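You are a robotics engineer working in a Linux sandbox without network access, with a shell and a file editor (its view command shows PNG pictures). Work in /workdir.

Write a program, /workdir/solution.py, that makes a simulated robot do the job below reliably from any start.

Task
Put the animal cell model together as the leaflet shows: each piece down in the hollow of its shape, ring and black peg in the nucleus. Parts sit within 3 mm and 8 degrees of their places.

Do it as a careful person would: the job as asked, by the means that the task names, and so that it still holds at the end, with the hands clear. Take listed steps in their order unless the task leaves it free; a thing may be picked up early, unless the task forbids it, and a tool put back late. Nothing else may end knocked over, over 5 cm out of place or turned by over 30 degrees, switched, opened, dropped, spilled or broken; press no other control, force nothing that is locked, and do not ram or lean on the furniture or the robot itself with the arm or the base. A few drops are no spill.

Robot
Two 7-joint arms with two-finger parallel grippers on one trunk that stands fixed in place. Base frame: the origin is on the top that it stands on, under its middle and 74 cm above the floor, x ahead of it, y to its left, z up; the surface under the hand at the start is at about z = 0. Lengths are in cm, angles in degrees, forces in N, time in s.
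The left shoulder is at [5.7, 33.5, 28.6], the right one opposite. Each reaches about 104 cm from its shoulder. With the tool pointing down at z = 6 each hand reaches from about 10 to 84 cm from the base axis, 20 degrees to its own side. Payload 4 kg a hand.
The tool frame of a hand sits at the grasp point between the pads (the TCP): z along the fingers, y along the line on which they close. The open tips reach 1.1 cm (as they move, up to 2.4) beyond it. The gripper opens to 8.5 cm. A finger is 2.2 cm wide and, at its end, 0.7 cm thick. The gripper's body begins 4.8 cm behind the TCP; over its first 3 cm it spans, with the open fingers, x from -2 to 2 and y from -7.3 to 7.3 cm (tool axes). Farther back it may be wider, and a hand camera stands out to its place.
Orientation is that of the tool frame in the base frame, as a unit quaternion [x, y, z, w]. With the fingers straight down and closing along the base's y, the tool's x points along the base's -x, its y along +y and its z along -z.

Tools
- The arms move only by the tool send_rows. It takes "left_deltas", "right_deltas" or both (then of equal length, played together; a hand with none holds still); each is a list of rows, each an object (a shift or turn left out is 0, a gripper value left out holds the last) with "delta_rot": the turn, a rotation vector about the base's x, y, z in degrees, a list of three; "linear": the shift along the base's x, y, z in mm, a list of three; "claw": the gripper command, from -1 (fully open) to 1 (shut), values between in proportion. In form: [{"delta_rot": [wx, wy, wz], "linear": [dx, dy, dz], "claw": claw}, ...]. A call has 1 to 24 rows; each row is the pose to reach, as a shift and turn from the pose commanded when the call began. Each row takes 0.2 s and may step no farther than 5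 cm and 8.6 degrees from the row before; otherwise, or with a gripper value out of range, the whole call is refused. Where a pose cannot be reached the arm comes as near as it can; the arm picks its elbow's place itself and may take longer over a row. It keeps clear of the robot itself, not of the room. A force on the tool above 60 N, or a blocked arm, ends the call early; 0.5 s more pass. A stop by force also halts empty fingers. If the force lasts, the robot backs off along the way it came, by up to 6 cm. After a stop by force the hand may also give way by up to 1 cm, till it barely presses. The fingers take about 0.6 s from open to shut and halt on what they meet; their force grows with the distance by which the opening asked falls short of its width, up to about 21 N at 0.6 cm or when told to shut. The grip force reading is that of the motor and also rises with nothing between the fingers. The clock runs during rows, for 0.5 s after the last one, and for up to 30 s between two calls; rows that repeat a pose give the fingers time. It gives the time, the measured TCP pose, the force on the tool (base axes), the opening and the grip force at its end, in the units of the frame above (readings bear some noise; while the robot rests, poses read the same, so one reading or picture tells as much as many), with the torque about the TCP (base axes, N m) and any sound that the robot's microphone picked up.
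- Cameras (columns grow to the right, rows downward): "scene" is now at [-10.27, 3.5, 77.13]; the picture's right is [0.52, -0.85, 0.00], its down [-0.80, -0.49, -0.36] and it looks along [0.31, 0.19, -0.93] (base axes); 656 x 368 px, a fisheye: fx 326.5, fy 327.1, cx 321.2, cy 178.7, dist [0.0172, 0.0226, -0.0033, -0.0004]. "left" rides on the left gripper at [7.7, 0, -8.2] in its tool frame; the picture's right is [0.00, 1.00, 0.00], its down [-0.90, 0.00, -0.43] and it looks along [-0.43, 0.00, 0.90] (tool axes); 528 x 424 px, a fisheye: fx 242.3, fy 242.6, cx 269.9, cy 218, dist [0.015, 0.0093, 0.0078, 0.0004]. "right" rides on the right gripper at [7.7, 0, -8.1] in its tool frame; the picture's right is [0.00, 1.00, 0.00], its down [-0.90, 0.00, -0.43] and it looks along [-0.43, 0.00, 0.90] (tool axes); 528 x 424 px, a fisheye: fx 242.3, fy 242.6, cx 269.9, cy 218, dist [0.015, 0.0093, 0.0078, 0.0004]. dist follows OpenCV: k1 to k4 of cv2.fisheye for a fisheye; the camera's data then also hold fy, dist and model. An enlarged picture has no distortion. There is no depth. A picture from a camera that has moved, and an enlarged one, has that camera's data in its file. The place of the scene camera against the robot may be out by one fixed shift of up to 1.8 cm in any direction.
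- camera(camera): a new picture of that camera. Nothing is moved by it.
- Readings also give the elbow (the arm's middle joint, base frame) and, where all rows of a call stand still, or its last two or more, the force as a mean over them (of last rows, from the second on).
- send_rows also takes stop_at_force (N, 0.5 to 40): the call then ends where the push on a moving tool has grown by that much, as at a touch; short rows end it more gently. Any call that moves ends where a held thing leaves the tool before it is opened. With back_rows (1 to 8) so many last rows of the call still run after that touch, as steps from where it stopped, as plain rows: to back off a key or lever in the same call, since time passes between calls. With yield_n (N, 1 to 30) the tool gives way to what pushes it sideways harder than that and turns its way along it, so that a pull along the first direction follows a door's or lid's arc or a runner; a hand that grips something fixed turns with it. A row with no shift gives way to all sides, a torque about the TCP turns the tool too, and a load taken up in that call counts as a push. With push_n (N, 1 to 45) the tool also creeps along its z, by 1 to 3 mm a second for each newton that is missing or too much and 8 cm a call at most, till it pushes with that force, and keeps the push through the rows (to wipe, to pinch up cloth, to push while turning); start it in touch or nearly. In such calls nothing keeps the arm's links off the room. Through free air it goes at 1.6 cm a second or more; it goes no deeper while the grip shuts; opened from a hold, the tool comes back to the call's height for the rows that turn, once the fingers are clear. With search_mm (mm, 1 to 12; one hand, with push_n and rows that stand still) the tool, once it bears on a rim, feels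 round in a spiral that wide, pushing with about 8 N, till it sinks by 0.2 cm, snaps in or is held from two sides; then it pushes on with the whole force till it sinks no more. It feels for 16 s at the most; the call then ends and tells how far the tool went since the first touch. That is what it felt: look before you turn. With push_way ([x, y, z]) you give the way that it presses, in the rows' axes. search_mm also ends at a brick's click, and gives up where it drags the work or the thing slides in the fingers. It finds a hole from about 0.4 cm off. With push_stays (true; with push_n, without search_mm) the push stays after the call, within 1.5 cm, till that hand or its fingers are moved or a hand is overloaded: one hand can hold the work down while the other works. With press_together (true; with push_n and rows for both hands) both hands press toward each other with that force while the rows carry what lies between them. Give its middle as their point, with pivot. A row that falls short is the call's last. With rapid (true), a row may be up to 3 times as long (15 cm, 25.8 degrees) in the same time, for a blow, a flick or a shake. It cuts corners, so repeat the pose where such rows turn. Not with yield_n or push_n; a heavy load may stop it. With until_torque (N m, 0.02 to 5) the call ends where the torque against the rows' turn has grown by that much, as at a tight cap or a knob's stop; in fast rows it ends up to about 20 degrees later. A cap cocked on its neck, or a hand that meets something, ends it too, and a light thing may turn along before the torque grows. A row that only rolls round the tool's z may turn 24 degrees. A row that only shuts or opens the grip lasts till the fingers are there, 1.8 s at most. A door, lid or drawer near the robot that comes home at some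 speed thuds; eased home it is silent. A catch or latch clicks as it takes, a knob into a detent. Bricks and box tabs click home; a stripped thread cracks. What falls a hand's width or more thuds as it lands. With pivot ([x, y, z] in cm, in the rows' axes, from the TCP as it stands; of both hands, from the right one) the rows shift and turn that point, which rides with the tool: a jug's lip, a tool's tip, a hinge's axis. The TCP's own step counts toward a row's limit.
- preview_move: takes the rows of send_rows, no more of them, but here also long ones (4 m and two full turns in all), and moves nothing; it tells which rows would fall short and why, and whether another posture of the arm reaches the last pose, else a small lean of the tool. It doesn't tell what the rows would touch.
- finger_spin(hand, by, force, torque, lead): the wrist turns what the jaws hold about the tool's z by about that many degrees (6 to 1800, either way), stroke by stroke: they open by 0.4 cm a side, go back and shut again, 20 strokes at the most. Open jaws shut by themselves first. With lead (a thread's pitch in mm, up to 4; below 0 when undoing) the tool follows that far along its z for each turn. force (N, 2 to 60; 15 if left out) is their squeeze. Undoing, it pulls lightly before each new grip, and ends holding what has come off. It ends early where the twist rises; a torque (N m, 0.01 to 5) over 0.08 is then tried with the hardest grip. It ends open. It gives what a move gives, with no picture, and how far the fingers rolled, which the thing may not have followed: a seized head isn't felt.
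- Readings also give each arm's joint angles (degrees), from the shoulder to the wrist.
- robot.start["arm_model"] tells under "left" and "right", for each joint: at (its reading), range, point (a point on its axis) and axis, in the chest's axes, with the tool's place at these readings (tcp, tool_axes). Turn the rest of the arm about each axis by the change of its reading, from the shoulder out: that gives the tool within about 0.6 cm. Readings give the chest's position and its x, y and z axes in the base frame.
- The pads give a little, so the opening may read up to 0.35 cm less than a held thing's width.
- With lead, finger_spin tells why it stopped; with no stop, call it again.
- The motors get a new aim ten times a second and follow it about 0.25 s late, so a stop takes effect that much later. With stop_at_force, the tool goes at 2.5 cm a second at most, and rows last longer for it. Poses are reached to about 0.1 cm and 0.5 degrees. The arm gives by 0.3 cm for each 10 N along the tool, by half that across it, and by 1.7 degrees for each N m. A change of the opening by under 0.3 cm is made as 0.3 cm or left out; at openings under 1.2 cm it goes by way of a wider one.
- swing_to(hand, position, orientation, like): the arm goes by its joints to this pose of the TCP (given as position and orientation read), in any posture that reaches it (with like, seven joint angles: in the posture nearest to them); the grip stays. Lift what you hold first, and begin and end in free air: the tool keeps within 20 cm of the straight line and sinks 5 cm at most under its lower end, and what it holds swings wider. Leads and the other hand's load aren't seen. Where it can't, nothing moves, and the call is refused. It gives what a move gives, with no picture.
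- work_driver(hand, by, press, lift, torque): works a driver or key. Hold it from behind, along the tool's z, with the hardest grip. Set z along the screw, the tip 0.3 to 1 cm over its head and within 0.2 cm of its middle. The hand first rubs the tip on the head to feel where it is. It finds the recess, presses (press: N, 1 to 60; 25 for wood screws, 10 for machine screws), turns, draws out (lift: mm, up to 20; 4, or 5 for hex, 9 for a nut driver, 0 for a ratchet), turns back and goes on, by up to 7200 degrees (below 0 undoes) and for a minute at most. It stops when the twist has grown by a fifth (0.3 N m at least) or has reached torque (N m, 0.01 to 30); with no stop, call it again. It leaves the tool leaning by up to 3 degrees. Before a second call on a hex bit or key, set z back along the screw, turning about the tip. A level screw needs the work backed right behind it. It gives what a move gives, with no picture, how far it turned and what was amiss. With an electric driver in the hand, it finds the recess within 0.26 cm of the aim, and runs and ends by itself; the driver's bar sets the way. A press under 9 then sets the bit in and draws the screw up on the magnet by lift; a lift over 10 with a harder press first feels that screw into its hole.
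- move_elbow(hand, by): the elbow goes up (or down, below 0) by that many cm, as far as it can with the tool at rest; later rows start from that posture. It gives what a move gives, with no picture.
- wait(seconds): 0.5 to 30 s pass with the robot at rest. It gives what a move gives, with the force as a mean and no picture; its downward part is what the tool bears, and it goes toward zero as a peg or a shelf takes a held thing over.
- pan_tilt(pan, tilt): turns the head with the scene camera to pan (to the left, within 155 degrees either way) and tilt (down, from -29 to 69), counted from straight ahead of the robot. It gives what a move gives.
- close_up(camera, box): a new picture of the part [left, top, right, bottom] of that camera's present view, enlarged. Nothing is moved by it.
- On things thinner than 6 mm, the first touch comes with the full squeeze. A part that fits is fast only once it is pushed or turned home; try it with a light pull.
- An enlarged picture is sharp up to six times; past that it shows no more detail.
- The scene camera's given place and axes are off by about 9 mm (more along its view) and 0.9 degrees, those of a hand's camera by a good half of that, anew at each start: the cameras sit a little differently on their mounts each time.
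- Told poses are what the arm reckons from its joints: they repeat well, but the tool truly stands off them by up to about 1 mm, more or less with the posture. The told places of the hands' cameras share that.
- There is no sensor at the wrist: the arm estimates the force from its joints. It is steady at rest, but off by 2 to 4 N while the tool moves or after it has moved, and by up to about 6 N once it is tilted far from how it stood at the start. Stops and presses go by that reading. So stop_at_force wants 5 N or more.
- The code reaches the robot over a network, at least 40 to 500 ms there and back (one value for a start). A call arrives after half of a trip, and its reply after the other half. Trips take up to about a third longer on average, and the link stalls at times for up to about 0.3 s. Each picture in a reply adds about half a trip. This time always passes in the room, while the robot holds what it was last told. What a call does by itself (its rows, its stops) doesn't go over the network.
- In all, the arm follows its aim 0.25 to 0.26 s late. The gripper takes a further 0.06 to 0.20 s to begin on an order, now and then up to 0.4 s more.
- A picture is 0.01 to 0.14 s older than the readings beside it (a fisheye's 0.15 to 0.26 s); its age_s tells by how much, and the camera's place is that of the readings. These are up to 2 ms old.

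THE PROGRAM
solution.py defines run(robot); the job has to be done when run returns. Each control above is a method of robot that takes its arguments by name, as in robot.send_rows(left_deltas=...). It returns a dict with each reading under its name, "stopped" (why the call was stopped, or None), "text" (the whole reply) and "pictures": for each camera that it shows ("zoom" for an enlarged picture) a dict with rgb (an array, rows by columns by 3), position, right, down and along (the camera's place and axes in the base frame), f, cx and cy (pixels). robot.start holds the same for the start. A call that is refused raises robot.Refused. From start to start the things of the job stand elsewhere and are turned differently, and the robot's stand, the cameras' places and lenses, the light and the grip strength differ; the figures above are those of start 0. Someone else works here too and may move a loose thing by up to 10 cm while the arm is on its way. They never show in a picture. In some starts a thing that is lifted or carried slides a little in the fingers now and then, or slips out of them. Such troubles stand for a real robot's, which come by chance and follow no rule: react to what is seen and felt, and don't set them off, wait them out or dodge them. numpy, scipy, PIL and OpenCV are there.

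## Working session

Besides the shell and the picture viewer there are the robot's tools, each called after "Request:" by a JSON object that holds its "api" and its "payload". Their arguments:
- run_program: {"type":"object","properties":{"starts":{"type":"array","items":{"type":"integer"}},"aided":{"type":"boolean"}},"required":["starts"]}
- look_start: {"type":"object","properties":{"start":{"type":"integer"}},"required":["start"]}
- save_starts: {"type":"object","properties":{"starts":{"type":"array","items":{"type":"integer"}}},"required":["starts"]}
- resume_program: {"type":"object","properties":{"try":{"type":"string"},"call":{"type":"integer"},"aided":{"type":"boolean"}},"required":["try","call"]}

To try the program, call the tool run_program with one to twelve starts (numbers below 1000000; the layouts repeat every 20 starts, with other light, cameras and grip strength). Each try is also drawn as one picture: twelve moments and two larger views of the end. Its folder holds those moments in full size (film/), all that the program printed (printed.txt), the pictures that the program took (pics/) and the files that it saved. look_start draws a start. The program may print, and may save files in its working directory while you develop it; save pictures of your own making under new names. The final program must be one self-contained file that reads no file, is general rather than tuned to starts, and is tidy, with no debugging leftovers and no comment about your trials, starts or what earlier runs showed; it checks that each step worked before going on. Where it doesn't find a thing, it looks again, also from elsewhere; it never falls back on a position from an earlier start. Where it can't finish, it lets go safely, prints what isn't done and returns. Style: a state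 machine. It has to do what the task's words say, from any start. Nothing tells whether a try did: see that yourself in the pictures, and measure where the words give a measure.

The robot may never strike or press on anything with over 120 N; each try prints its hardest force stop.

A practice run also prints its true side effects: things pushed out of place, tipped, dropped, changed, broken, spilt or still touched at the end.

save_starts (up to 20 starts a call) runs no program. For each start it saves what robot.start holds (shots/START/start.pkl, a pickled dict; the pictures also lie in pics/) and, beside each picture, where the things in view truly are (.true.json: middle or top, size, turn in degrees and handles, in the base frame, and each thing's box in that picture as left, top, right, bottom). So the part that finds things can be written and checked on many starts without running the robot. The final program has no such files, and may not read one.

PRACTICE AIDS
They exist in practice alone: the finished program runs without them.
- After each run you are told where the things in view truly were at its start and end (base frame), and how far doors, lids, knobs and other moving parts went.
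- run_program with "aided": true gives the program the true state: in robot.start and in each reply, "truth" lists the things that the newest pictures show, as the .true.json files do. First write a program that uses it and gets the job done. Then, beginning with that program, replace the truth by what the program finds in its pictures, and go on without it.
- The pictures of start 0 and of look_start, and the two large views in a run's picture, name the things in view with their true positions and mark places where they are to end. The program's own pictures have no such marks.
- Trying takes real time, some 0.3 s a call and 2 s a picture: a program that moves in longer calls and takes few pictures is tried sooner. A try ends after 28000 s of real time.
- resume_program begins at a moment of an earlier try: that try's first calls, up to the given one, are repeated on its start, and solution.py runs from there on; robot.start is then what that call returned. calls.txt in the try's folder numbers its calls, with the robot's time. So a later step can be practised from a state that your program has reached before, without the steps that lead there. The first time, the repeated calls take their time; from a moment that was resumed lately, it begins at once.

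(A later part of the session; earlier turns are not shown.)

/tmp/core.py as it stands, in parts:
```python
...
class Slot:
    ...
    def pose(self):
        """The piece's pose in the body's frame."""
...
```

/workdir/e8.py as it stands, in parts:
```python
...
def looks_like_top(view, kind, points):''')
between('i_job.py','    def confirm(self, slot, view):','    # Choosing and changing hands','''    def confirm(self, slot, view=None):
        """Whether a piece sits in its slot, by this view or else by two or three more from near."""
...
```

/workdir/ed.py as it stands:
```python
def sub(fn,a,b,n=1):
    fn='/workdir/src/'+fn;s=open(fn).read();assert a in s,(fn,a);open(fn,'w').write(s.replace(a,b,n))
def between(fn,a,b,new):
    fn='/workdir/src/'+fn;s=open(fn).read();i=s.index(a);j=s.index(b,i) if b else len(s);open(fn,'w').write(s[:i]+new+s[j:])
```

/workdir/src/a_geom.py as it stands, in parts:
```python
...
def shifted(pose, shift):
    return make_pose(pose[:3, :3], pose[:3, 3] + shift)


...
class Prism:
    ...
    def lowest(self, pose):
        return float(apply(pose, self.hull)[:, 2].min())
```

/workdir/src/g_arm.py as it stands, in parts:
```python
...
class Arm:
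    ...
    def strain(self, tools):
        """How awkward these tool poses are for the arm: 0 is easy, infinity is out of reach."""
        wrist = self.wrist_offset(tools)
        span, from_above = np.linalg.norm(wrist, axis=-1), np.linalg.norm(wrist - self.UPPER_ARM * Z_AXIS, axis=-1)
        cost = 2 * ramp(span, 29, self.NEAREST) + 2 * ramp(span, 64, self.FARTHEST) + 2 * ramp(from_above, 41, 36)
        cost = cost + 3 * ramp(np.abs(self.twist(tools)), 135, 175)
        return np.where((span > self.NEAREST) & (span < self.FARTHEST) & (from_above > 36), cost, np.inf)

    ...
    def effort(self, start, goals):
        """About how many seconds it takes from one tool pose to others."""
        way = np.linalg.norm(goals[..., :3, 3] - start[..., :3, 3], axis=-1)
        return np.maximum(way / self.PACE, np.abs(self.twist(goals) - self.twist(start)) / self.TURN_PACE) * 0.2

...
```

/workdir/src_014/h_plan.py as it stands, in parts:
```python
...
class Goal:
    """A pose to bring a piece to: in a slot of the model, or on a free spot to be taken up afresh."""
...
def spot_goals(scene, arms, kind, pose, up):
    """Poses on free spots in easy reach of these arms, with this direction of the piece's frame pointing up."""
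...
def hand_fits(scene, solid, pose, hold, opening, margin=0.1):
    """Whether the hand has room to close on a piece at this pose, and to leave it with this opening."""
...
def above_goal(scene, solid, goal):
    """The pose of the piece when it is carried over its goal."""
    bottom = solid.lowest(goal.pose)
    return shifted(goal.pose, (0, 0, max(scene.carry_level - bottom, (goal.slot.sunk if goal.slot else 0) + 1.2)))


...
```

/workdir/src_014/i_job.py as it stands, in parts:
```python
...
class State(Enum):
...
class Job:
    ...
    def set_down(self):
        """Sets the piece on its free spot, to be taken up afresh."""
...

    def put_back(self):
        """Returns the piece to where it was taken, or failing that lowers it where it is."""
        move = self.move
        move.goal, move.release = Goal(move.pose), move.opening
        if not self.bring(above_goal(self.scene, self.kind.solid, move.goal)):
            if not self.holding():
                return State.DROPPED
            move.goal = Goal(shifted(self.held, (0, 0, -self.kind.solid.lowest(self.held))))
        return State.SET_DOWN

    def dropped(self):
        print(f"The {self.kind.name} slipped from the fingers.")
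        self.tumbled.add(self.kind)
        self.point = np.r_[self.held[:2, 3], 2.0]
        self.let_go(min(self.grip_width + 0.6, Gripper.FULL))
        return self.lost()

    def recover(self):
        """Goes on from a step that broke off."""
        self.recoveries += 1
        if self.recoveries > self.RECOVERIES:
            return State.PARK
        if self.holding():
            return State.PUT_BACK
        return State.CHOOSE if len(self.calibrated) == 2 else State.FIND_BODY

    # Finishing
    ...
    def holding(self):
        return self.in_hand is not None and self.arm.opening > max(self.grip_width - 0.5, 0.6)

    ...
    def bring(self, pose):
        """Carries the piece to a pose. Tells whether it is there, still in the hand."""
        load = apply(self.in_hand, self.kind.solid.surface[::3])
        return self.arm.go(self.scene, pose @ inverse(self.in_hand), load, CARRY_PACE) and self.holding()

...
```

```bash
cd /workdir && cat src/g_arm.py src/h_plan.py
```

```text
# ---------------------------------------------------------------------------------------------
# The arms
# ---------------------------------------------------------------------------------------------

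def hand_turn(heading, tilt=0.0):
    """The tool pointing down, its camera toward the heading. A positive tilt raises the camera."""
    return turn(Z_AXIS, heading) @ turn(Y_AXIS, -tilt) @ np.diag([1.0, -1.0, -1.0])


def swing_and_heading(pose):
    swing = shortest_turn(-Z_AXIS, pose[:3, 2])
    return rotation_vector(swing), yaw_of(swing.T @ pose[:3, :3])


def straight(start, goal, pace):
    """The rows of a straight move, at most pace cm each."""
    length, angle = separation(goal, start)
    count = int(np.ceil(max(length / pace, angle / min(Arm.TURN_PACE, 6 * pace), 1e-6)))
    step = difference(goal, start)
    return [nudged(start, step * (k + 1) / count) for k in range(count)]


class Link:
    """The robot, with the newest of its readings."""

    def __init__(self, robot):
        self.robot, self.start = robot, robot.start
        self.readings = dict(robot.start)

    def call(self, name, **arguments):
        reply = getattr(self.robot, name)(**arguments)
        self.readings.update(reply)
        return reply

    def attempt(self, name, **arguments):
        """The reply to a call, or None if it was refused."""
        try:
            return self.call(name, **arguments)
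        except self.robot.Refused as refusal:
            print(f"{name} was refused: {refusal}")
            return None


class Arm:
    """One arm: its kinematics, its moves and its hand's camera."""
    WRIST, UPPER_ARM, NEAREST, FARTHEST = 31.0, 42.1, 25.2, 72.0
    HOME = np.radians([-20, 15, 0, 80, 0, 85, 0])
    MIDDLE = np.array([30.0, 0.0, 0.0])
    PACE, TURN_PACE, ROWS = 4.2, 7.8, 21
    MOUNT = make_pose(turn(Y_AXIS, -25.5) @ turn(Z_AXIS, 90), (7.7, 0, -8.15))

    def __init__(self, link, side):
        self.link, self.side = link, side
        model = link.start["arm_model"][side]
        chest = make_pose(np.array(link.start["chest axes"]).T, link.start["chest position"])
        self.zero, self.limits = np.radians(model["at"]), np.radians(model["range"])
        self.pivots, self.axes = apply(chest, model["point"]), unit(model["axis"]) @ chest[:3, :3].T
        self.zero_tool = chest @ make_pose(Rotation.from_matrix(np.array(model["tool_axes"]).T).as_matrix(),
                                           model["tcp"])
        self.shoulder = np.r_[self.pivots[0, :2], self.pivots[1, 2]]
        self.lens = link.start["pictures"][side]
        self.camera = Camera()

    def reading(self, name):
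        return self.link.readings[f"{self.side}_{name}"]

    @property
    def tool(self):
        return make_pose(Rotation.from_quat(self.reading("orientation")).as_matrix(), self.reading("position"))

    @property
    def joints(self):
        return np.radians(self.reading("joint angles"))

    @property
    def opening(self):
        return float(np.clip(self.reading("grip_width"), 0, Gripper.FULL))

    def chain(self, joints):
        """The tool's pose, and the joints' points and axes."""
        turns = Rotation.from_rotvec(self.axes * (joints - self.zero)[:, None]).as_matrix()
        rotation, shift, pivots, axes = np.eye(3), np.zeros(3), [], []
        for pivot, axis, own in zip(self.pivots, self.axes, turns):
            pivots.append(rotation @ pivot + shift)
            axes.append(rotation @ axis)
            rotation = rotation @ own
            shift = pivots[-1] - rotation @ pivot
        return make_pose(rotation, shift) @ self.zero_tool, np.array(pivots), np.array(axes)

    def follow(self, joints, rows):
        """The joint angles after these rows, or None if they come too near a joint's end."""
        margins = np.radians([8, 4, 8, 1, 8, 4, 8])
        low, high = np.minimum(self.limits[:, 0] + margins, joints), np.maximum(self.limits[:, 1] - margins, joints)
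        weights = np.array([0.01] * 3 + [1.0] * 3)
        for row in rows:
            for _ in range(6):
                tool, pivots, axes = self.chain(joints)
                miss = difference(row, tool) * weights
                if np.abs(miss).max() < 0.002:
                    break
                jacobian = np.c_[np.cross(axes, tool[:3, 3] - pivots), axes].T * weights[:, None]
                joints = joints + jacobian.T @ np.linalg.solve(jacobian @ jacobian.T + 1e-5 * np.eye(6), miss)
            else:
                return None
            if (joints < low - 0.005).any() or (joints > high + 0.005).any() or pivots[3, 2] < 22:
                return None
        return joints

    def wrist_offset(self, tools):
        return tools[..., :3, 3] - self.WRIST * tools[..., :3, 2] - self.shoulder

    def twist(self, tools):
        """The camera's heading, counted from the direction that leads away from the shoulder."""
        camera, z = tools[..., :3, 0], tools[..., :3, 2]
        camera = camera[..., :2] + z[..., :2] * (camera[..., 2] / np.maximum(1 - z[..., 2], 0.1))[..., None]
        return wrapped(bearing_of(camera) - bearing_of(self.wrist_offset(tools)))

    def strain(self, tools):
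        """How awkward these tool poses are for the arm: 0 is easy, infinity is out of reach."""
        wrist = self.wrist_offset(tools)
        span, from_above = np.linalg.norm(wrist, axis=-1), np.linalg.norm(wrist - self.UPPER_ARM * Z_AXIS, axis=-1)
        cost = 2 * ramp(span, 29, self.NEAREST) + 2 * ramp(span, 64, self.FARTHEST) + 2 * ramp(from_above, 41, 36)
        cost = cost + 3 * ramp(np.abs(self.twist(tools)), 135, 175)
        return np.where((span > self.NEAREST) & (span < self.FARTHEST) & (from_above > 36), cost, np.inf)

    def discomfort(self, points, margin=0):
        """How awkward it is to work at these points of the table; 0 where it is easy."""
        span = np.linalg.norm(points[..., :2] - self.shoulder[:2], axis=-1)
        return (6 * ramp(span - margin, 27, 17) + 3 * ramp(span + 2 * margin, 62, 71)
                + 50 * ramp(span + margin, 72, 85))

    def effort(self, start, goals):
        """About how many seconds it takes from one tool pose to others."""
        way = np.linalg.norm(goals[..., :3, 3] - start[..., :3, 3], axis=-1)
        return np.maximum(way / self.PACE, np.abs(self.twist(goals) - self.twist(start)) / self.TURN_PACE) * 0.2

    def glide(self, start, goal, spin, level, bulge, points, shares):
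        """Poses on the way from start to goal, with the points above a level and the wrist in reach."""
        (swing, heading), (last_swing, _) = swing_and_heading(start), swing_and_heading(goal)
        share = shares[:, None]
        poses = np.tile(np.eye(4), (len(shares), 1, 1))
        turns = Rotation.from_rotvec(swing + share * (last_swing - swing)) * \
            Rotation.from_rotvec(np.radians(heading + share * spin) * Z_AXIS)
        poses[:, :3, :3] = turns.as_matrix() @ hand_turn(0)
        poses[:, :3, 3] = start[:3, 3] + share * (goal[:3, 3] - start[:3, 3])
        poses[:, 0, 3] -= bulge * np.minimum(1, 2.5 * np.sin(np.pi * shares))
        poses[:, 2, 3] = np.maximum(poses[:, 2, 3], level - (poses[:, 2, :3] @ points.T).min(1))
        for height, radius in ((0, 28), (self.UPPER_ARM, 39)):
            wrist = self.wrist_offset(np.array([start, goal, *poses])) - height * Z_AXIS
            radius, wrist = min(radius, *np.linalg.norm(wrist[:2], axis=1)), wrist[2:]
            lack = np.sqrt(np.maximum(radius ** 2 - wrist[:, 2] ** 2, 0)) - np.linalg.norm(wrist[:, :2], axis=1)
            poses[:, :2, 3] += unit(wrist[:, :2]) * np.maximum(lack, 0)[:, None]
        return poses

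    def route(self, scene, start, joints, goal, load=np.zeros((0, 3)), pace=PACE):
        """Rows that lead up, across and down to the goal, and the joint angles there; or None.

        load: the points of what the hand holds, in the tool frame.
        """
        points, level = np.vstack([Gripper.HULL, load]), scene.carry_level if len(load) else scene.travel_level
        spin = wrapped(swing_and_heading(goal)[1] - swing_and_heading(start)[1])
        spins = sorted((spin, spin - np.copysign(360, spin)), key=lambda s: abs(self.twist(start) + s))
        fine = np.linspace(0, 1, 121)
        for spin in spins[:2 if abs(self.twist(start) + spins[1]) < 290 else 1]:
            tries = 0
            for rise, bulge in ((0, 0), (2, 0), (0, 7), (2, 7), (8, 0), (2, 14), (8, 14), (23, 0)):
                way = partial(self.glide, start, goal, spin, level + rise, bulge, points)
                poses = way(fine)
                swept = points @ poses[::3, :3, :3].transpose(0, 2, 1) + poses[::3, None, :3, 3]
                room = scene.headroom(swept, level).min(1)
                if room.min() < (room[0] - 0.3 if room[0] < 0 else 0) or room[-1] < 0:
                    continue
                turns = Rotation.from_matrix(poses[:, :3, :3])
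                steps = np.maximum(np.linalg.norm(np.diff(poses[:, :3, 3], axis=0), axis=1) / pace,
                                   np.degrees((turns[1:] * turns[:-1].inv()).magnitude()) / self.TURN_PACE)
                run = np.r_[0, np.cumsum(steps + 1e-9)]
                rows = list(way(np.interp(np.linspace(0, run[-1], int(run[-1]) + 2), run, fine)))
                if separation(start, rows[0])[0] > 0.2:
                    rows = straight(start, rows[0], min(pace, 2.5)) + rows
                if separation(goal, rows[-1])[0] > 0.2:
                    rows += [rows[-1]] + straight(rows[-1], goal, min(pace, 2.5))
                end = self.follow(joints, rows)
                if end is not None:
                    return rows, end
                tries += 1
                if tries == 2:
                    break
        return None

    def deltas(self, rows):
        """The rows as the robot takes them. Their turns run on past half a turn."""
        deltas, rotation = [], np.zeros(3)
        for row in rows:
            step = difference(row, self.tool)
            ways = np.array([step[3:], step[3:] - 2 * np.pi * unit(step[3:])])
            rotation = ways[np.linalg.norm(ways - rotation, axis=1).argmin()]
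            deltas.append({"linear": (step[:3] * 10).tolist(), "delta_rot": np.degrees(rotation).tolist()})
        return {f"{self.side}_deltas": deltas}

    def accepts(self, rows):
        """Whether the robot itself finds these rows in reach."""
        kept = [rows[k] for k in np.unique(np.linspace(0, len(rows) - 1, 24).round().astype(int))]
        reply = self.link.attempt("preview_move", **self.deltas(kept))
        return reply is None or f"{self.side} hand would fall short" not in reply

    def play(self, rows, opening=None, **options):
        """Sends the rows. Tells whether the hand came to the last of them without a stop."""
        for part in np.array_split(np.array(rows), -(-len(rows) // self.ROWS)):
            deltas = self.deltas(part)
            if opening is not None:
                deltas[f"{self.side}_deltas"][0]["claw"] = float(np.clip(1 - 2 * opening / Gripper.FULL, -1, 1))
            reply = self.link.attempt("send_rows", **deltas, **options)
            length, angle = separation(self.tool, part[-1])
            if reply is None or reply["stopped"] or length > 0.7 or angle > 3:
                return False
        return True

    def travel(self, rows, opening=None):
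        """Sends the rows and lets the hand come to rest."""
        return self.play(list(rows) + [rows[-1]] * 2, opening)

    def go_home(self, scene):
        """Brings the hand high and to its own side, with the elbow up. Tells whether it is there."""
        rolled = [np.r_[self.HOME[:6], np.radians(roll)] for roll in range(-135, 136, 15)]
        homes = sorted(((self.chain(joints)[0], joints) for joints in rolled),
                       key=lambda home: self.effort(self.tool, home[0]))
        for inward in (0, 8, 8):
            open_homes = (home for home in homes if self.route(scene, self.tool, self.joints, home[0]))
            tool, joints = next(open_homes, homes[0])
            if self.go(scene, tool):
                break
            shift = inward * unit((self.MIDDLE - self.tool[:3, 3]) * (1, 1, 0))
            shift[2] = np.clip(tool[2, 3] - self.tool[2, 3], 0, 10)
            self.play(straight(self.tool, shifted(self.tool, shift), 2.0))
        if np.abs(self.joints - joints).max() > np.radians(20):
            self.link.attempt("swing_to", hand=self.side, position=tool[:3, 3].tolist(),
                              orientation=Rotation.from_matrix(tool[:3, :3]).as_quat().tolist(),
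                              like=np.degrees(joints).tolist())
        return separation(self.tool, tool)[0] < 3

    def raise_elbow(self):
        """Undoes the sideways drift of the elbow, with the tool at rest."""
        _, pivots, _ = self.chain(self.joints)
        axis = unit(pivots[5] - pivots[1])
        out = pivots[3] - pivots[1] - axis * ((pivots[3] - pivots[1]) @ axis)
        sag = np.linalg.norm(out) * np.linalg.norm(axis[:2]) - out[2]
        if sag > 1.0:
            self.link.attempt("move_elbow", hand=self.side, by=float(sag))

    def go(self, scene, goal, load=np.zeros((0, 3)), pace=PACE, opening=None):
        """Travels above the pieces to a pose. Tells whether the hand is there."""
        way = self.route(scene, self.tool, self.joints, goal, load, pace)
        return bool(way) and self.travel(way[0], opening)

    def feel(self, goal, pace, force=8):
        """A straight move that ends at a touch."""
        return self.play(straight(self.tool, goal, pace), stop_at_force=force)

    def feel_round(self, radius):
        """Bears lightly on a rim and feels round it for the hole."""
        self.link.call("send_rows", **self.deltas([self.tool] * 2),
                       push_n=8, push_way=[0, 0, -1], search_mm=10 * radius)

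    def back_out(self, height):
        """Rises by this height, the way that the fingers slide off what lies between them."""
        way = way_out(self.tool)
        return self.play(straight(self.tool, shifted(self.tool, way * height / way[2]), 1.3))

    def grip(self, opening):
        claw = float(np.clip(1 - 2 * opening / Gripper.FULL, -1, 1))
        self.link.call("send_rows", **{f"{self.side}_deltas": [{"claw": claw}]})

    def picture(self, point, half):
        """An enlarged view of what lies within about half cm of a point."""
        lens, (height, width) = self.lens, self.lens["rgb"].shape[:2]
        local = apply(inverse(self.tool @ self.MOUNT @ self.camera.correction), point)
        angle = np.radians(angle_between(local, Z_AXIS))
        middle = np.array([lens["cx"], lens["cy"]]) + unit(local[:2]) * lens["f"] * angle
        radius = min(lens["f"] * np.arctan(half / np.linalg.norm(local)), height // 2 - 1)
        middle = np.clip(middle, radius, np.array([width, height]) - radius)
        box = np.r_[middle - radius, middle + radius].round().astype(int).tolist()
        reply = self.link.call("close_up", camera=self.side, box=box)
< truncated lines 285-318 >
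...ene, self.tool, self.joints, tool)
            if way and self.accepts(way[0]) and self.travel(way[0], opening):
                return self.picture(point, half)
            tries += 1
            cost += 2 * ramp(np.linalg.norm(tools[:, :3, :3] - tool[:3, :3], axis=(1, 2)), 1.0, 0.3)
        return None


# ---------------------------------------------------------------------------------------------
# Planning a grasp together with the setting down
# ---------------------------------------------------------------------------------------------

@dataclass
class Hold:
    """The tool's pose in the frame of the piece that it holds, and the width between its pads."""
    tool: np.ndarray
    width: float


@dataclass
class Goal:
    """A pose to bring a piece to: in a slot of the model, or on a free spot to be taken up afresh."""
    pose: np.ndarray
    slot: Slot = None
    cost: float = 0.0


@dataclass
class Plan:
    kind: Kind
    pose: np.ndarray
    hold: Hold
    goal: Goal
    opening: float
    release: float
    cost: float


def slot_goals(scene, kind):
    spins = np.linspace(0, 360, kind.symmetry or 24, endpoint=False)
    return [Goal(scene.body @ slot.pose @ flat_pose(0, 0, 0, spin), slot)
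            for slot in scene.vacant(kind) for spin in spins]


def spot_cost(scene, arms, spots):
    """How awkward these spots are for these arms, and how easily a piece could roll off the table from them."""
    return 7 * ramp(scene.ground.from_edge(spots), 26, 8) + 2 * sum(arm.discomfort(spots, 5) for arm in arms)


def spot_goals(scene, arms, kind, pose, up):
    """Poses on free spots in easy reach of these arms, with this direction of the piece's frame pointing up."""
    ground, solid, free = scene.ground, kind.solid, scene.free_ground()
    spots = at_height(ground.places[::6, ::6].reshape(-1, 2), ground.floor[::6, ::6].ravel())
    spots = spots[free[::6, ::6].ravel() > 1.5]
    turns = [turn(Z_AXIS, yaw) @ shortest_turn(up, Z_AXIS) for yaw in range(0, 360, 15)]
    room = np.array([free[ground.cells(spots[:, None] + solid.surface[::5] @ each.T)].min(1) for each in turns]).T
    cost = np.linalg.norm(spots - pose[:3, 3], axis=1) / 12 + spot_cost(scene, arms, spots)
    cost = np.where(room > 1.5, cost[:, None] + 3 * ramp(room, 6, 1.5), np.inf)
    height, goals = -(solid.hull @ up).min(), []
    for _ in range(6):
        if not np.isfinite(cost).any():
            break
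        k = cost.min(1).argmin()
        goals += [Goal(make_pose(each, spots[k] + (0, 0, height)), None, price)
                  for each, price in zip(turns, cost[k]) if np.isfinite(price)]
        cost[np.linalg.norm(spots - spots[k], axis=1) < 7] = np.inf
    for goal in goals if abs(up[2]) < 0.5 else ():
        raising = make_pose(hand_turn(bearing_of(-goal.pose[:3, 2]), 58), goal.pose[:3, 3] + (0, 0, 2.5))
        goal.cost += min(arms[0].strain(raising), 8) + 5 * ramp(abs(arms[0].twist(raising)), 70, 130)
        goal.cost += 6 * (scene.clearance(apply(raising, Gripper.HULL)).min() < 0)
    return [goal for goal in goals
            if np.linalg.norm(goal.pose[:3, 3] - pose[:3, 3]) > 6 or turn_between(kind, goal.pose, pose) > 40]


def resting_ways(kind, pose):
    """The directions of the piece's frame to set upward on a free spot, the most useful first.

    A piece that lies high on its side may also be set on the edge of its foot, from where it settles upright.
    One that cannot be turned where it lies is first moved as it is.
    """
    now, solid = pose[2, :3], kind.solid
    ways = [Z_AXIS, -Z_AXIS] if kind.reversible else [Z_AXIS]
    if lean_of(pose) < 35:
        return ways[:1]
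    side = unit(now * (1, 1, 0))
    if abs(now[2]) < 0.3 and np.degrees(np.arctan2(solid.height / 2, solid.height_of_middle(side))) < 33:
        ways.append(unit(side + 0.93 * Z_AXIS))
    sides = []
    for up in sorted(solid.rests, key=lambda up: -up @ now):
        if len(sides) < 6 and all(angle_between(up, other) > 40 for other in sides):
            sides.append(up)
    return [up for up in ways + sides if angle_between(up, now) < 112] + [-Z_AXIS] * (lean_of(pose) > 145)


def side_pinches(kind, ups, to_slot):
    """Pinches across a piece's walls: the point between the pads, the tool's rotation, and a cost."""
    grips = [(*grip, 0.7 * rank) for rank, grip in enumerate(kind.grips)]
    grips = grips or [(0, 0, direction, 0) for direction in range(0, 180, 15)]
    grips += [(*grip, 3 if abs(ups[0][2] * ups[1][2]) < 0.5 else 6) for grip in kind.end_grips if not to_slot]
    grips += [(0, 0, bearing_of(up) + 90, 5) for up in ups if kind.grips and abs(up[2]) < 0.5]
    for x, y, direction, cost in grips:
        for heading in (direction + 90, direction - 90):
            for tilt in range(-170, 181, 10 if angle_between(*ups) < 45 else 5):
                yield np.array([x, y, 0.0]), hand_turn(heading, tilt), cost


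def end_pinches(up):
    """Pinches of a lying piece by its top and its foot."""
    down = -unit(up * (1, 1, 0))
    for closing in (Z_AXIS, -Z_AXIS):
        rotation = np.c_[np.cross(closing, down), closing, down]
        for aside in (0, -0.45, 0.45, -0.85, 0.85):
            for tilt in (0, -7, 7, -15, 15, 30):
                yield aside * rotation[:, 0], rotation @ turn(Y_AXIS, tilt), 1 + 3 * abs(aside)


def pinches(kind, ups, to_slot):
    """The pinches that suit a piece with each of these two directions up, with their costs."""
    lying = abs(ups[0][2]) < 0.6 and abs(ups[1][2]) < 0.75
    for point, rotation, cost in [*side_pinches(kind, ups, to_slot), *(end_pinches(ups[0]) if lying else ())]:
        local = np.array(ups) @ rotation
        leans, askew = np.degrees(np.arccos(np.clip(-local[:, 2], -1, 1))), np.abs(local[:, 1]).max()
        if leans[0] < 66 and leans[1] < (31 if to_slot else 66) and local[:, 0].min() > -0.72 and askew < 0.7:
            camera_low = ramp(-local[:, 0], 0.3, 0.72).sum()
            yield point, rotation, cost + leans[0] / 30 + leans[1] / 5 + 6 * camera_low + 12 * askew


def make_hold(solid, point, rotation, floors):
    """The hold whose pads reach as deep as the floors, given as (up, level), allow; None if too shallow."""
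    half, pad = Gripper.PAD_HALF_WIDTH, point
    for up, level in floors:
        lowest = pad @ up - half * (abs(rotation[:, 0] @ up) + abs(rotation[:, 2] @ up))
        pad = pad + up * max(level - lowest, 0)
    heights = np.arange(solid.FOOT_CHAMFER - solid.height / 2, solid.height / 2 - solid.chamfer, 0.05)
    by_ends = abs(rotation[2, 1]) > 0.9
    contact = np.outer(np.arange(-0.6, 0.6, 0.05), floors[0][0]) if by_ends else point + np.outer(heights, Z_AXIS)
    contact = (contact - pad) @ rotation
    if 0.05 * np.sum((np.abs(contact[:, 0]) < half - 0.15) & (contact[:, 2] < half - 0.15)) < 0.3:
        return None
    wall = (np.vstack([solid.hull] + [at_height(solid.outline.points, z) for z in heights[::4]]) - pad) @ rotation
    between = wall[(np.abs(wall[:, 0]) < half + 0.05) & (wall[:, 2] < half), 1]
    width = float(np.ptp(between)) if len(between) else np.inf
    if width > Gripper.FULL - 0.9:
        return None
    offset = (0, (between.max() + between.min()) / 2, half - Gripper.reach(width))
    return Hold(make_pose(rotation, pad + rotation @ offset), width)


def hand_fits(scene, solid, pose, hold, opening, margin=0.1):
    """Whether the hand has room to close on a piece at this pose, and to leave it with this opening."""
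    tool = pose @ hold.tool
    for width, lift in ((opening, 0), (hold.width, 0), (opening, 1.2), (opening, 2.6)):
        points, wanted = Gripper.points(round(width, 1))
        points = apply(tool, points) + lift * way_out(tool)
        if (scene.clearance(points) - wanted).min() < margin:
            return False
        near = points[np.linalg.norm(points - pose[:3, 3], axis=1) < solid.radius + 0.5]
        if width == opening and len(near) and solid.distance(apply(inverse(pose), near)).min() < margin:
            return False
    return True


def above_pick(scene, solid, pose, hold):
    """Where the hand waits over a piece, clear of it."""
    tool = pose @ hold.tool
    level = max(scene.travel_level, apply(pose, solid.hull)[:, 2].max() + 1.5)
    lowest = apply(tool, Gripper.points(round(hold.width, 1))[0])[:, 2].min()
    return shifted(tool, way_out(tool) * max(level - lowest, 2.5) / way_out(tool)[2])


def above_goal(scene, solid, goal):
    """The pose of the piece when it is carried over its goal."""
    bottom = solid.lowest(goal.pose)
    return shifted(goal.pose, (0, 0, max(scene.carry_level - bottom, (goal.slot.sunk if goal.slot else 0) + 1.2)))


CARRY_PACE = 3.0


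def rehearse_pick(scene, arm, solid, pose, hold):
    """The rows down to a piece and up again, and the joint angles after them; None if the arm cannot follow."""
    hover = above_pick(scene, solid, pose, hold)
    there = arm.route(scene, arm.tool, arm.joints, hover)
    dip = [pose @ hold.tool, hover]
    joints = there and arm.follow(there[1], dip)
    return None if joints is None else (there[0] + dip, joints)


def rehearse_carry(scene, arm, solid, hold, pick, goal):
    """The rows of the pick and on to the goal; None if the arm cannot follow."""
    rows, joints = pick
    load = apply(inverse(hold.tool), solid.surface[::3])
    carry = arm.route(scene, rows[-1], joints, above_goal(scene, solid, goal) @ hold.tool, load)
    down = [goal.pose @ hold.tool]
    return rows + carry[0] + down if carry and arm.follow(carry[1], down) is not None else None


def make_plan(scene, arm, kind, pose, goals, preview=True):
    """The easiest plan that takes a piece to one of the goals, which all have the same side of it up."""
    solid = kind.solid
    ups = (pose[2, :3], goals[0].pose[2, :3]) if goals else ()
    ways = list(pinches(kind, ups, bool(goals[0].slot))) if goals else []
    if not ways:
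        return None
    sunk = goals[0].slot.sunk if goals[0].slot else 0
    backs, openings, releases = (0, 0.35, 0.68), (1.7, 0.9), (1.2, 0.7)
    rough = np.array([make_pose(rotation, point - rotation[:, 2]) for point, rotation, _ in ways])
    picks, places = pose @ rough, np.array([goal.pose for goal in goals]) @ rough[:, None]
    cost = np.array([way[2] for way in ways]) + arm.strain(picks) + 0.25 * arm.effort(arm.tool, picks)
    cost = cost[:, None] + arm.strain(places) + 0.3 * arm.effort(picks[:, None], places) + [goal.cost for goal in goals]
    cost = (cost[:, None, :, None, None] + np.reshape([0, 1.5, 3.5], (3, 1, 1, 1))
            + np.reshape([0, 2.0], (2, 1)) + np.array([0, 1.2])).astype(np.float32)

    @lru_cache(maxsize=None)
    def hold_of(way, back):
        floors = [(up, (solid.hull @ up).min() + rim + 0.2 + backs[back]) for up, rim in zip(ups, (0, sunk))]
        return make_hold(solid, *ways[way][:2], floors)

    @lru_cache(maxsize=None)
    def pick_of(way, back):
        return rehearse_pick(scene, arm, solid, pose, hold_of(way, back))

    known = {}

    def fits(place, hold, extra):
        key = (np.round(place @ hold.tool, 2) + 0.0).tobytes(), extra
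        if key not in known:
            known[key] = hand_fits(scene, solid, place, hold, min(hold.width + extra, Gripper.FULL))
        return known[key]

    rehearsals = 0
    for _ in range(2500):
        way, back, goal, opening, release = np.unravel_index(cost.argmin(), cost.shape)
        if np.isinf(cost.min()) or rehearsals == 40:
            break
        hold = hold_of(way, back)
        if hold is None:
            cost[way, back] = np.inf
        elif not fits(pose, hold, openings[opening]):
            cost[way, back, :, opening] = np.inf
        elif not fits(goals[goal].pose, hold, releases[release]):
            cost[way, back, goal, :, release] = np.inf
        elif pick_of(way, back) is None:
            rehearsals += 1
            cost[way] = np.inf
        else:
            rows = rehearse_carry(scene, arm, solid, hold, pick_of(way, back), goals[goal])
            if rows and (not preview or arm.accepts(rows)):
                widths = np.minimum(hold.width + np.array([openings[opening], releases[release]]), Gripper.FULL)
                return Plan(kind, pose, hold, goals[goal], *widths, cost.min())
            rehearsals += 1
            cost[way] += 0.5
            cost[way, :, goal] = np.inf
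    return None


def plan_for_slot(scene, arm, kind, pose, preview=True):
    return make_plan(scene, arm, kind, pose, slot_goals(scene, kind), preview) if lean_of(pose) < 35 else None


def plan_for_spot(scene, arm, taker, kind, pose):
    """A plan that sets a piece on a free spot, standing if it can be, for the taker to go on from."""
    plans = (make_plan(scene, arm, kind, pose, spot_goals(scene, (arm, taker), kind, pose, up))
             for up in resting_ways(kind, pose))
    return next(filter(None, plans), None)


def plan_for_push(scene, arm, kind, pose):
    """A plan in which the shut fingers push a piece more into the open."""
    solid, free, options = kind.solid, scene.free_ground(), []
    points = apply(pose, solid.surface)
    foot = np.r_[points[:, :2].mean(0), points[:, 2].min() + 0.3]
    least = min(scene.clearance(points + 0.25 * Z_AXIS).min(), 0) - 0.1
    for way in at_height(oval(1, 1, 24), 0):
        if min(scene.clearance(points + length * way + 0.25 * Z_AXIS).min() for length in (1, 3, 6)) < least:
            continue
        room = free[scene.ground.cells(points + 6 * way)].min()
        goal = Goal(shifted(pose, 6 * way), cost=8 * ramp(room, 7, 0) + spot_cost(scene, [arm], foot + 6 * way))
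        line = foot - np.outer(np.arange(0, 8, 0.2), way)
        near = line[np.linalg.norm(line[:, None, :2] - points[:, :2], axis=2).min(1) < 1.9]
        for heading, tilt in product(range(0, 360, 30), (0, 20, -20, 40, 55)):
            rotation = hand_turn(heading, tilt)
            tips = (near[-1] if len(near) else foot) + Gripper.PAD_HALF_WIDTH * abs(rotation[2, 0]) * Z_AXIS
            tool = make_pose(rotation, tips - Gripper.reach(0) * rotation[:, 2])
            cost = goal.cost + arm.strain(tool) + abs(tilt) / 20 + 0.25 * arm.effort(arm.tool, tool)
            options.append((cost, Hold(inverse(pose) @ tool, 0.0), goal))
    for cost, hold, goal in sorted((option for option in options if np.isfinite(option[0])), key=itemgetter(0)):
        if all(hand_fits(scene, solid, place, hold, 0.0) for place in (pose, goal.pose)):
            pick = rehearse_pick(scene, arm, solid, pose, hold)
            if pick and arm.accepts(pick[0][:-1] + [goal.pose @ hold.tool]):
                return Plan(kind, pose, hold, goal, 0.0, 0.0, cost)
    return None


def levelled(kind, pose):
    """The pose of a round piece, spun about its axis until its x is level."""
    if kind.symmetry:
        return pose
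    x = unit(np.cross(Z_AXIS, pose[:3, 2])) if 2 < lean_of(pose) < 178 else unit(X_AXIS - pose[:3, 2] * pose[0, 2])
    return make_pose(np.c_[x, np.cross(pose[:3, 2], x), pose[:3, 2]], pose[:3, 3])
```

```bash
cd /workdir && sed -n 1,40p src/a_geom.py && cat ed.py && cat t_re.py && cat dev.py && cat trace.py
```

```text
"""Assemble the animal cell model in the order of its leaflet.

Lengths are in cm. A pose is a 4 x 4 matrix in the base frame unless its name says otherwise.
"""
from collections import Counter
from dataclasses import dataclass, field
from enum import Enum, auto
from functools import cached_property, lru_cache, partial
from itertools import product
from operator import itemgetter

import cv2
import numpy as np
from scipy import ndimage
from scipy.interpolate import CubicSpline
from scipy.optimize import least_squares
from scipy.spatial.transform import Rotation

# ---------------------------------------------------------------------------------------------
# Rigid motions
# ---------------------------------------------------------------------------------------------

X_AXIS, Y_AXIS, Z_AXIS = np.eye(3)


def unit(v):
    v = np.asarray(v, float)
    return v / np.maximum(np.linalg.norm(v, axis=-1, keepdims=True), 1e-12)


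def turn(axis, degrees):
    return cv2.Rodrigues(unit(axis) * np.radians(degrees))[0]


def rotation_vector(matrix):
    return cv2.Rodrigues(np.ascontiguousarray(matrix))[0].ravel()


def angle_between(a, b):
    return float(np.degrees(np.arccos(np.clip(unit(a) @ unit(b), -1, 1))))
def sub(fn,a,b,n=1):
    fn='/workdir/src/'+fn;s=open(fn).read();assert a in s,(fn,a);open(fn,'w').write(s.replace(a,b,n))
def between(fn,a,b,new):
    fn='/workdir/src/'+fn;s=open(fn).read();i=s.index(a);j=s.index(b,i) if b else len(s);open(fn,'w').write(s[:i]+new+s[j:])
from rec import *
class L:
    def call(self,*a,**k):return None
    attempt=call
def setup(run,n):
    R=rec(run);r=R[n]
    l=L();s=int(run.split('start')[1])%20
    l.start=pickle.load(open(f'shots/{s}/start.pkl','rb'));l.readings=dict(l.start);arms={k:Arm(l,k) for k in('left','right')}
    sc=scene(r);sc.posts=Scene([a.shoulder for a in arms.values()]).posts
    for q in R[:n+1]:
        if q['state'] in('survey',) and q['leaflet'] is not None:
            s2=scene(q);s2.ground=sc.ground;s2.map_ground([view(q)])
    return R,r,l,arms,sc
def put(l,arm,j):
    T=arm.chain(j)[0];l.readings.update({arm.side+'_position':T[:3,3],arm.side+'_orientation':Rotation.from_matrix(T[:3,:3]).as_quat(),arm.side+'_joint angles':np.degrees(j)})
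def place(l,sc,arm,T):
    for r in (0,-1.5,1.5):
        j=np.r_[arm.HOME[:6],r];w=arm.route(sc,arm.chain(j)[0],j,T)
        if w:put(l,arm,w[1]);return True
tl=lambda T:round(np.degrees(np.arcsin(T[2,0])))
def say(p):
    if not p:return None
    return f"{'slot' if p.goal.slot else 'SPOT'} {p.goal.pose[:2,3].round()} up {p.goal.pose[2,:3].round(1)} tilt {tl(p.pose@p.hold.tool)}/{tl(p.goal.pose@p.hold.tool)} w{p.hold.width:.2f} +{p.opening-p.hold.width:.1f}/{p.release-p.hold.width:.1f} c{p.cost:.1f} at {p.hold.tool[:3,3].round(1)}"
def replan(run,ns):
    R,r,l,arms,sc=setup(run,ns[-1]);k=KN[r['kind']];arm=arms[r['side']];other=[a for a in arms.values() if a is not arm][0]
    vs=[view(R[n]) for n in ns];bl=[max(sc.blobs(v,[k]),key=lambda b:b.weight) for v in vs]
    f=fit_piece(bl,sc.solids(),True);pose=levelled(k,f.pose);sc.map_ground(vs,(k.solid,pose))
    print(place(l,sc,arm,r['tool']),pose.round(2),sc.body[:3,3],yaw_of(sc.body),sc.leaflet[:3,3],yaw_of(sc.leaflet))
    put(l,other,np.r_[arm.HOME[:6],0])
    return sc,arm,other,k,pose
if __name__=='__main__':
    import sys
    sc,arm,other,k,pose=replan(sys.argv[1],[int(a) for a in sys.argv[2:]])
    print('own',say(plan_for_slot(sc,arm,k,pose)));print('rival',say(plan_for_slot(sc,other,k,pose)))
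    print('spot own',say(plan_for_spot(sc,arm,arm,k,pose)));print('spot other',say(plan_for_spot(sc,arm,other,k,pose)))
    print([ (sc.body@s.pose)[:3,3] for s in sc.vacant(k)])
import glob,os
def source(extra=''):
    return ''.join(open(f).read() for f in sorted(glob.glob('/workdir/src/[a-z]_*.py')))+extra
def load():
    import sys,types
    open('/tmp/core.py','w').write(source());sys.path.insert(0,'/tmp')
    import core;return core


# ======== development tracing ========
import pickle,time,traceback,builtins
_log=open('log.txt','w');_REC=[];_J=[None];_notes=[]
def print(*a):builtins.print(*a,file=_log,flush=True)
_KN={'model nucleus':NUCLEUS,'chromatin ring':RING,'model nucleolus':PEG,'rough reticulum':ROUGH,'smooth reticulum':SMOOTH,'golgi body':GOLGI,'model centrosome':CENTROSOME,'model mitochondrion':MITOCHONDRION,'model lysosome':LYSOSOME,'model vacuole':VACUOLE,'model peroxisome':PEROXISOME}
def _r(a,n=2):return np.round(np.array(a,float),n).tolist()
def _truth(link):
    t=link.readings.get('truth') or []
    if isinstance(t,dict): t=[x for v in t.values() for x in (v if isinstance(v,list) else [])]
    return t
def _wrap(obj,name,after):
    f=getattr(obj,name) if not isinstance(obj,dict) else obj[name]
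    def g(*a,**k):
        r=f(*a,**k);after(r,*a,**k);return r
    if isinstance(obj,dict):obj[name]=g
    else:setattr(obj,name,g)
def _call(r,link,name,**k):
    if r and r.get('stopped'):print('    !',name,r['stopped'][:110])
    if r and name=='preview_move' and 'short' in r['text']:print('    ! preview',r['text'][:200])
    if r and name=='send_rows' and 'search_mm' in k:print('    ! search',r['text'][-300:].replace('\n',' '))
    if r and 'sound' in r['text']:print('    ! sound',[l for l in r['text'].split('\n') if 'sound' in l])
_wrap(Link,'call',_call)
def _pic(v,arm,point,half):
    if v is None:return
    j=_J[0];v.number=len(_REC);sc=j.scene
    _REC.append(dict(picture={k:x for k,x in v.picture.items() if k!='rgb'},joints=arm.joints,png=cv2.imencode('.png',v.rgb)[1],tool=v.tool,opening=v.opening,side=arm.side,camera=(arm.camera.correction,arm.camera.gains),state=j.state,kind=j.kind and j.kind.name,point=point,body=sc.body,leaflet=sc.leaflet,seated={(s.kind.name,s.index):p for s,p in sc.seated.items()},in_hand=j.in_hand,truth=_truth(arm.link),clock=arm.link.readings['clock']))
_wrap(Arm,'picture',_pic)
_wrap(Arm,'look',lambda v,arm,sc,p,*a,**k:v or print('    ! no view',arm.side,_r(p,0)))
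_wrap(Arm,'go',lambda r,arm,*a,**k:r or print('    ! go failed',arm.side,_r(arm.tool[:3,3],1),_r(a[1][:3,3],1),arm.reading('joint angles')))
_wrap(Arm,'go_home',lambda r,arm,*a,**k:r or print('    ! home failed',arm.side))
_wrap(globals(),'fit_piece',lambda f,b,*a:print('    fit',[x.view.number for x in b],f'q{f.quality:.2f}',_r(f.pose[:3,3]),f'lean {lean_of(f.pose):.0f}'))
_wrap(globals(),'calibrate',lambda r,s:print('    cal',len(s),_r(difference(r[0].correction,np.eye(4))*([1]*3+[57.3]*3)),_r(r[1][:3,3]),f'{yaw_of(r[1]):.1f} e{r[2]:.3f}',_r(r[0].gains)))
_wrap(globals(),'search_leaflet',lambda r,v:print('    leaflet',_r(r[0][:2,3],1),f'{r[1]:.2f}'))
_wrap(globals(),'refine_body',lambda r,v,p,*a,**k:print('    body',[getattr(x,'number','') for x in v],_r(r.pose[:3,3]-p[:3,3]),f'{wrapped(yaw_of(r.pose)-yaw_of(p)):.1f} s{r.quality:.2f} n{r.count}'))
def _rp(f,views,kind,pose,*a,**k):
    if 'leeway' in k and k['leeway'][0]!=3 and 'axes' not in k:
        d=difference(f.pose,pose);ax=k.get('axes',np.eye(3));print('    refit',[v.number for v in views],kind.name[:6],f'q{f.quality:.2f} n{f.count}',_r(d[:3]@ax),_r(np.degrees(d[3:]@ax),1))
_wrap(globals(),'refine_piece',_rp)
def _rh(f,v,kind,pose,sol):
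    d=difference(f.pose,pose);ax=v.tool[:3,:3];print('    held',v.number,kind.name[:6],f'q{f.quality:.2f} n{f.count}',_r(d[:3]@ax),_r(np.degrees(d[3:]@ax),1))
_wrap(globals(),'refine_held',_rh)
def _feel(r,arm,goal,*a,**k):print('    feel',r,_r(arm.tool[:3,3]-goal[:3,3]),'F',arm.reading('force'),'w',arm.opening)
_wrap(Arm,'feel',_feel)
_wrap(Arm,'grip',lambda r,arm,o:print('    grip',round(o,2),'->',arm.opening,arm.reading('grip_force')))
def _state(name):
    f=getattr(Job,name)
    def g(j):
        _J[0]=j;j.state=name;t=time.process_time()
        try:r=f(j)
        except Exception:
            print(traceback.format_exc());_notes.append('EXC');raise
        m=j.move
        more=''
        if name=='plan' and r is State.GRASP:
            tl=lambda T:round(np.degrees(np.arcsin(T[2,0])))
            more=f"{'slot' if m.goal.slot else 'SPOT'} {_r(m.goal.pose[:2,3],0)} tilt {tl(m.pose@m.hold.tool)}/{tl(m.goal.pose@m.hold.tool)} w{m.hold.width:.2f} +{m.opening-m.hold.width:.1f}/{m.release-m.hold.width:.1f} c{m.cost:.1f}"
        if name=='choose' and r is State.INSPECT:more=str(_r(j.point,0))
        print(f"{j.arm.link.readings['clock']:.0f} {j.arm.side[0]} {j.kind.name[:6] if j.kind else ''} {name}->{r.name} cpu{time.process_time()-t:.1f}",more)
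        usual={'start':'FIND_BODY','find_body':'CALIBRATE','calibrate':'SURVEY','survey':'CHOOSE CALIBRATE','choose':'INSPECT REVIEW','inspect':'PLAN','plan':'GRASP','grasp':'CARRY','carry':'ALIGN','align':'INSERT','insert':'CHECK','check':'CHOOSE','review':'PARK','park':'DONE'}
        if r.name not in usual.get(name,''):_notes.append(f"{j.kind.name[:4] if j.kind else ''}:{name[:5]}>{r.name[:5]}")
        if j.arm.link.readings['clock']>LIMIT:raise KeyboardInterrupt
        return r
    setattr(Job,name,g)
for _s in State:
    if _s is not State.DONE:_state(_s.name.lower())
LIMIT=2000
def run(robot):
    t0=time.time();j=Job(robot)
    try:j.run()
    except BaseException:
        print(traceback.format_exc());builtins.print(traceback.format_exc()[-400:])
    pickle.dump(_REC,open('rec.pkl','wb'))
    builtins.print(len(j.scene.seated),'seated; clock',round(j.arm.link.readings['clock']),'real',round(time.time()-t0),' '.join(_notes)[:500])
```

```bash
cd /workdir && cat > e12.py <<'E'
from ed import *
sub('a_geom.py','from itertools import product','from itertools import islice, product')
sub('h_plan.py','''def plan_for_push(''','''def refuges(scene, arm, move, held):
    """The goals at which to give up a held piece: where it was taken, then the easiest free spots."""
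    def cost(goal):
        tool = goal.pose @ move.hold.tool
        return goal.cost + arm.strain(tool) + 0.3 * arm.effort(arm.tool, tool)

    yield Goal(move.pose)
    goals = sorted(spot_goals(scene, [arm], move.kind, held, move.pose[2, :3]), key=cost)
    yield from islice((goal for goal in goals
                       if hand_fits(scene, move.kind.solid, goal.pose, move.hold, move.opening)), 20)


def plan_for_push(''')
between('i_job.py','    def put_back(self):','    def dropped(self):','''    def put_back(self):
        """Carries the piece to where it can be set down, or failing that has it lowered where it is."""
        move, solid = self.move, self.kind.solid
        move.release = move.opening
        for goal in refuges(self.scene, self.arm, move, self.held):
            move.goal = goal
            if self.bring(above_goal(self.scene, solid, goal)):
                return State.SET_DOWN
            if not self.holding():
                return State.DROPPED
        move.goal = Goal(shifted(self.held, (0, 0, -solid.lowest(self.held))))
        return State.SET_DOWN

''')
sub('i_job.py','''        if self.holding():
            self.put_back()
            self.set_down()
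''','''        if self.holding() and self.put_back() is State.SET_DOWN:
            self.set_down()
''')
E
python3 e12.py && awk 'length>120' src/*.py; python3 lg.py 014_start234 'put_back' 12; sed -n 284,323p src/g_arm.py
```

```text
    ! go failed left [35.4, 8.6, 11.2] [27.3, 47.7, 11.4] [46.8, 26.0, 9.2, 114.9, -5.5, 39.9, -108.3]
191 l black  put_back->SET_DOWN
        reply = self.link.call("close_up", camera=self.side, box=box)
        return View(reply["pictures"]["zoom"], self.camera, self.tool, self.opening)

    def look(self, scene, point, distance, half, slant=(0, 0), unlike=(), twist=None, opening=Gripper.FULL):
        """Brings the camera about this far from a point and takes a view of it, or returns None.

        slant: the wanted angles (degrees, along x and y) of the eye from straight above the point.
        unlike: views from whose directions this one is to differ. twist: the one wanted.
        """
        slants = slant + np.vstack([[(0, 0)], oval(7, 7, 6), oval(14, 14, 10), oval(22, 22, 14), oval(32, 32, 14)])
        toward = at_height(unit(slants) * np.sin(np.radians(np.linalg.norm(slants, axis=1)))[:, None],
                           np.cos(np.radians(np.linalg.norm(slants, axis=1))))
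        slant_cost = (np.linalg.norm(slants - slant, axis=1) / 14) ** 2
        for view in unlike:
            apart = np.degrees(np.arccos(np.clip(toward @ unit(view.eye - point), -1, 1)))
            slant_cost += 12 * ramp(apart, 26, 8)
        tilts, headings = (grid.ravel() for grid in np.meshgrid((-24, -12, 0, 12, 24), np.arange(0, 360, 15)))
        turns = np.array([hand_turn(*both) for both in zip(headings, tilts)])
        tools = np.tile(np.eye(4), (len(toward), len(turns), 1, 1))
        tools[..., :3, :3] = turns
        tools[..., :3, 3] = point + distance * toward[:, None] - turns @ self.MOUNT[:3, 3]
        sight = np.einsum("dk,tkj->dtj", -toward, turns @ self.MOUNT[:3, :3])
        sideways, upward = np.degrees(np.arcsin(sight[..., 0])), -np.degrees(np.arctan2(sight[..., 1], sight[..., 2]))
        spare = max(28 - np.degrees(np.arctan(half / distance)), 2)
        cost = slant_cost[:, None] + self.strain(tools) + 0.4 * self.effort(self.tool, tools)
        cost += np.maximum(tilts / 40, -tilts / 16)
        cost += (np.maximum(np.abs(upward - 14) - spare, 0) / 4) ** 2 + (sideways / 15) ** 2
        if twist is not None:
            cost += (wrapped(self.twist(tools) - twist) / 15) ** 2
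        tools, cost, tries = tools.reshape(-1, 4, 4), cost.ravel(), 0
        while cost.min() < 30 and tries < 25:
            tool, cost[cost.argmin()] = tools[cost.argmin()], np.inf
            if scene.headroom(apply(tool, Gripper.HULL), scene.travel_level).min() < 0.5:
                continue
            way = self.route(scene, self.tool, self.joints, tool)
            if way and self.accepts(way[0]) and self.travel(way[0], opening):
                return self.picture(point, half)
            tries += 1
            cost += 2 * ramp(np.linalg.norm(tools[:, :3, :3] - tool[:3, :3], axis=(1, 2)), 1.0, 0.3)
        return None
```

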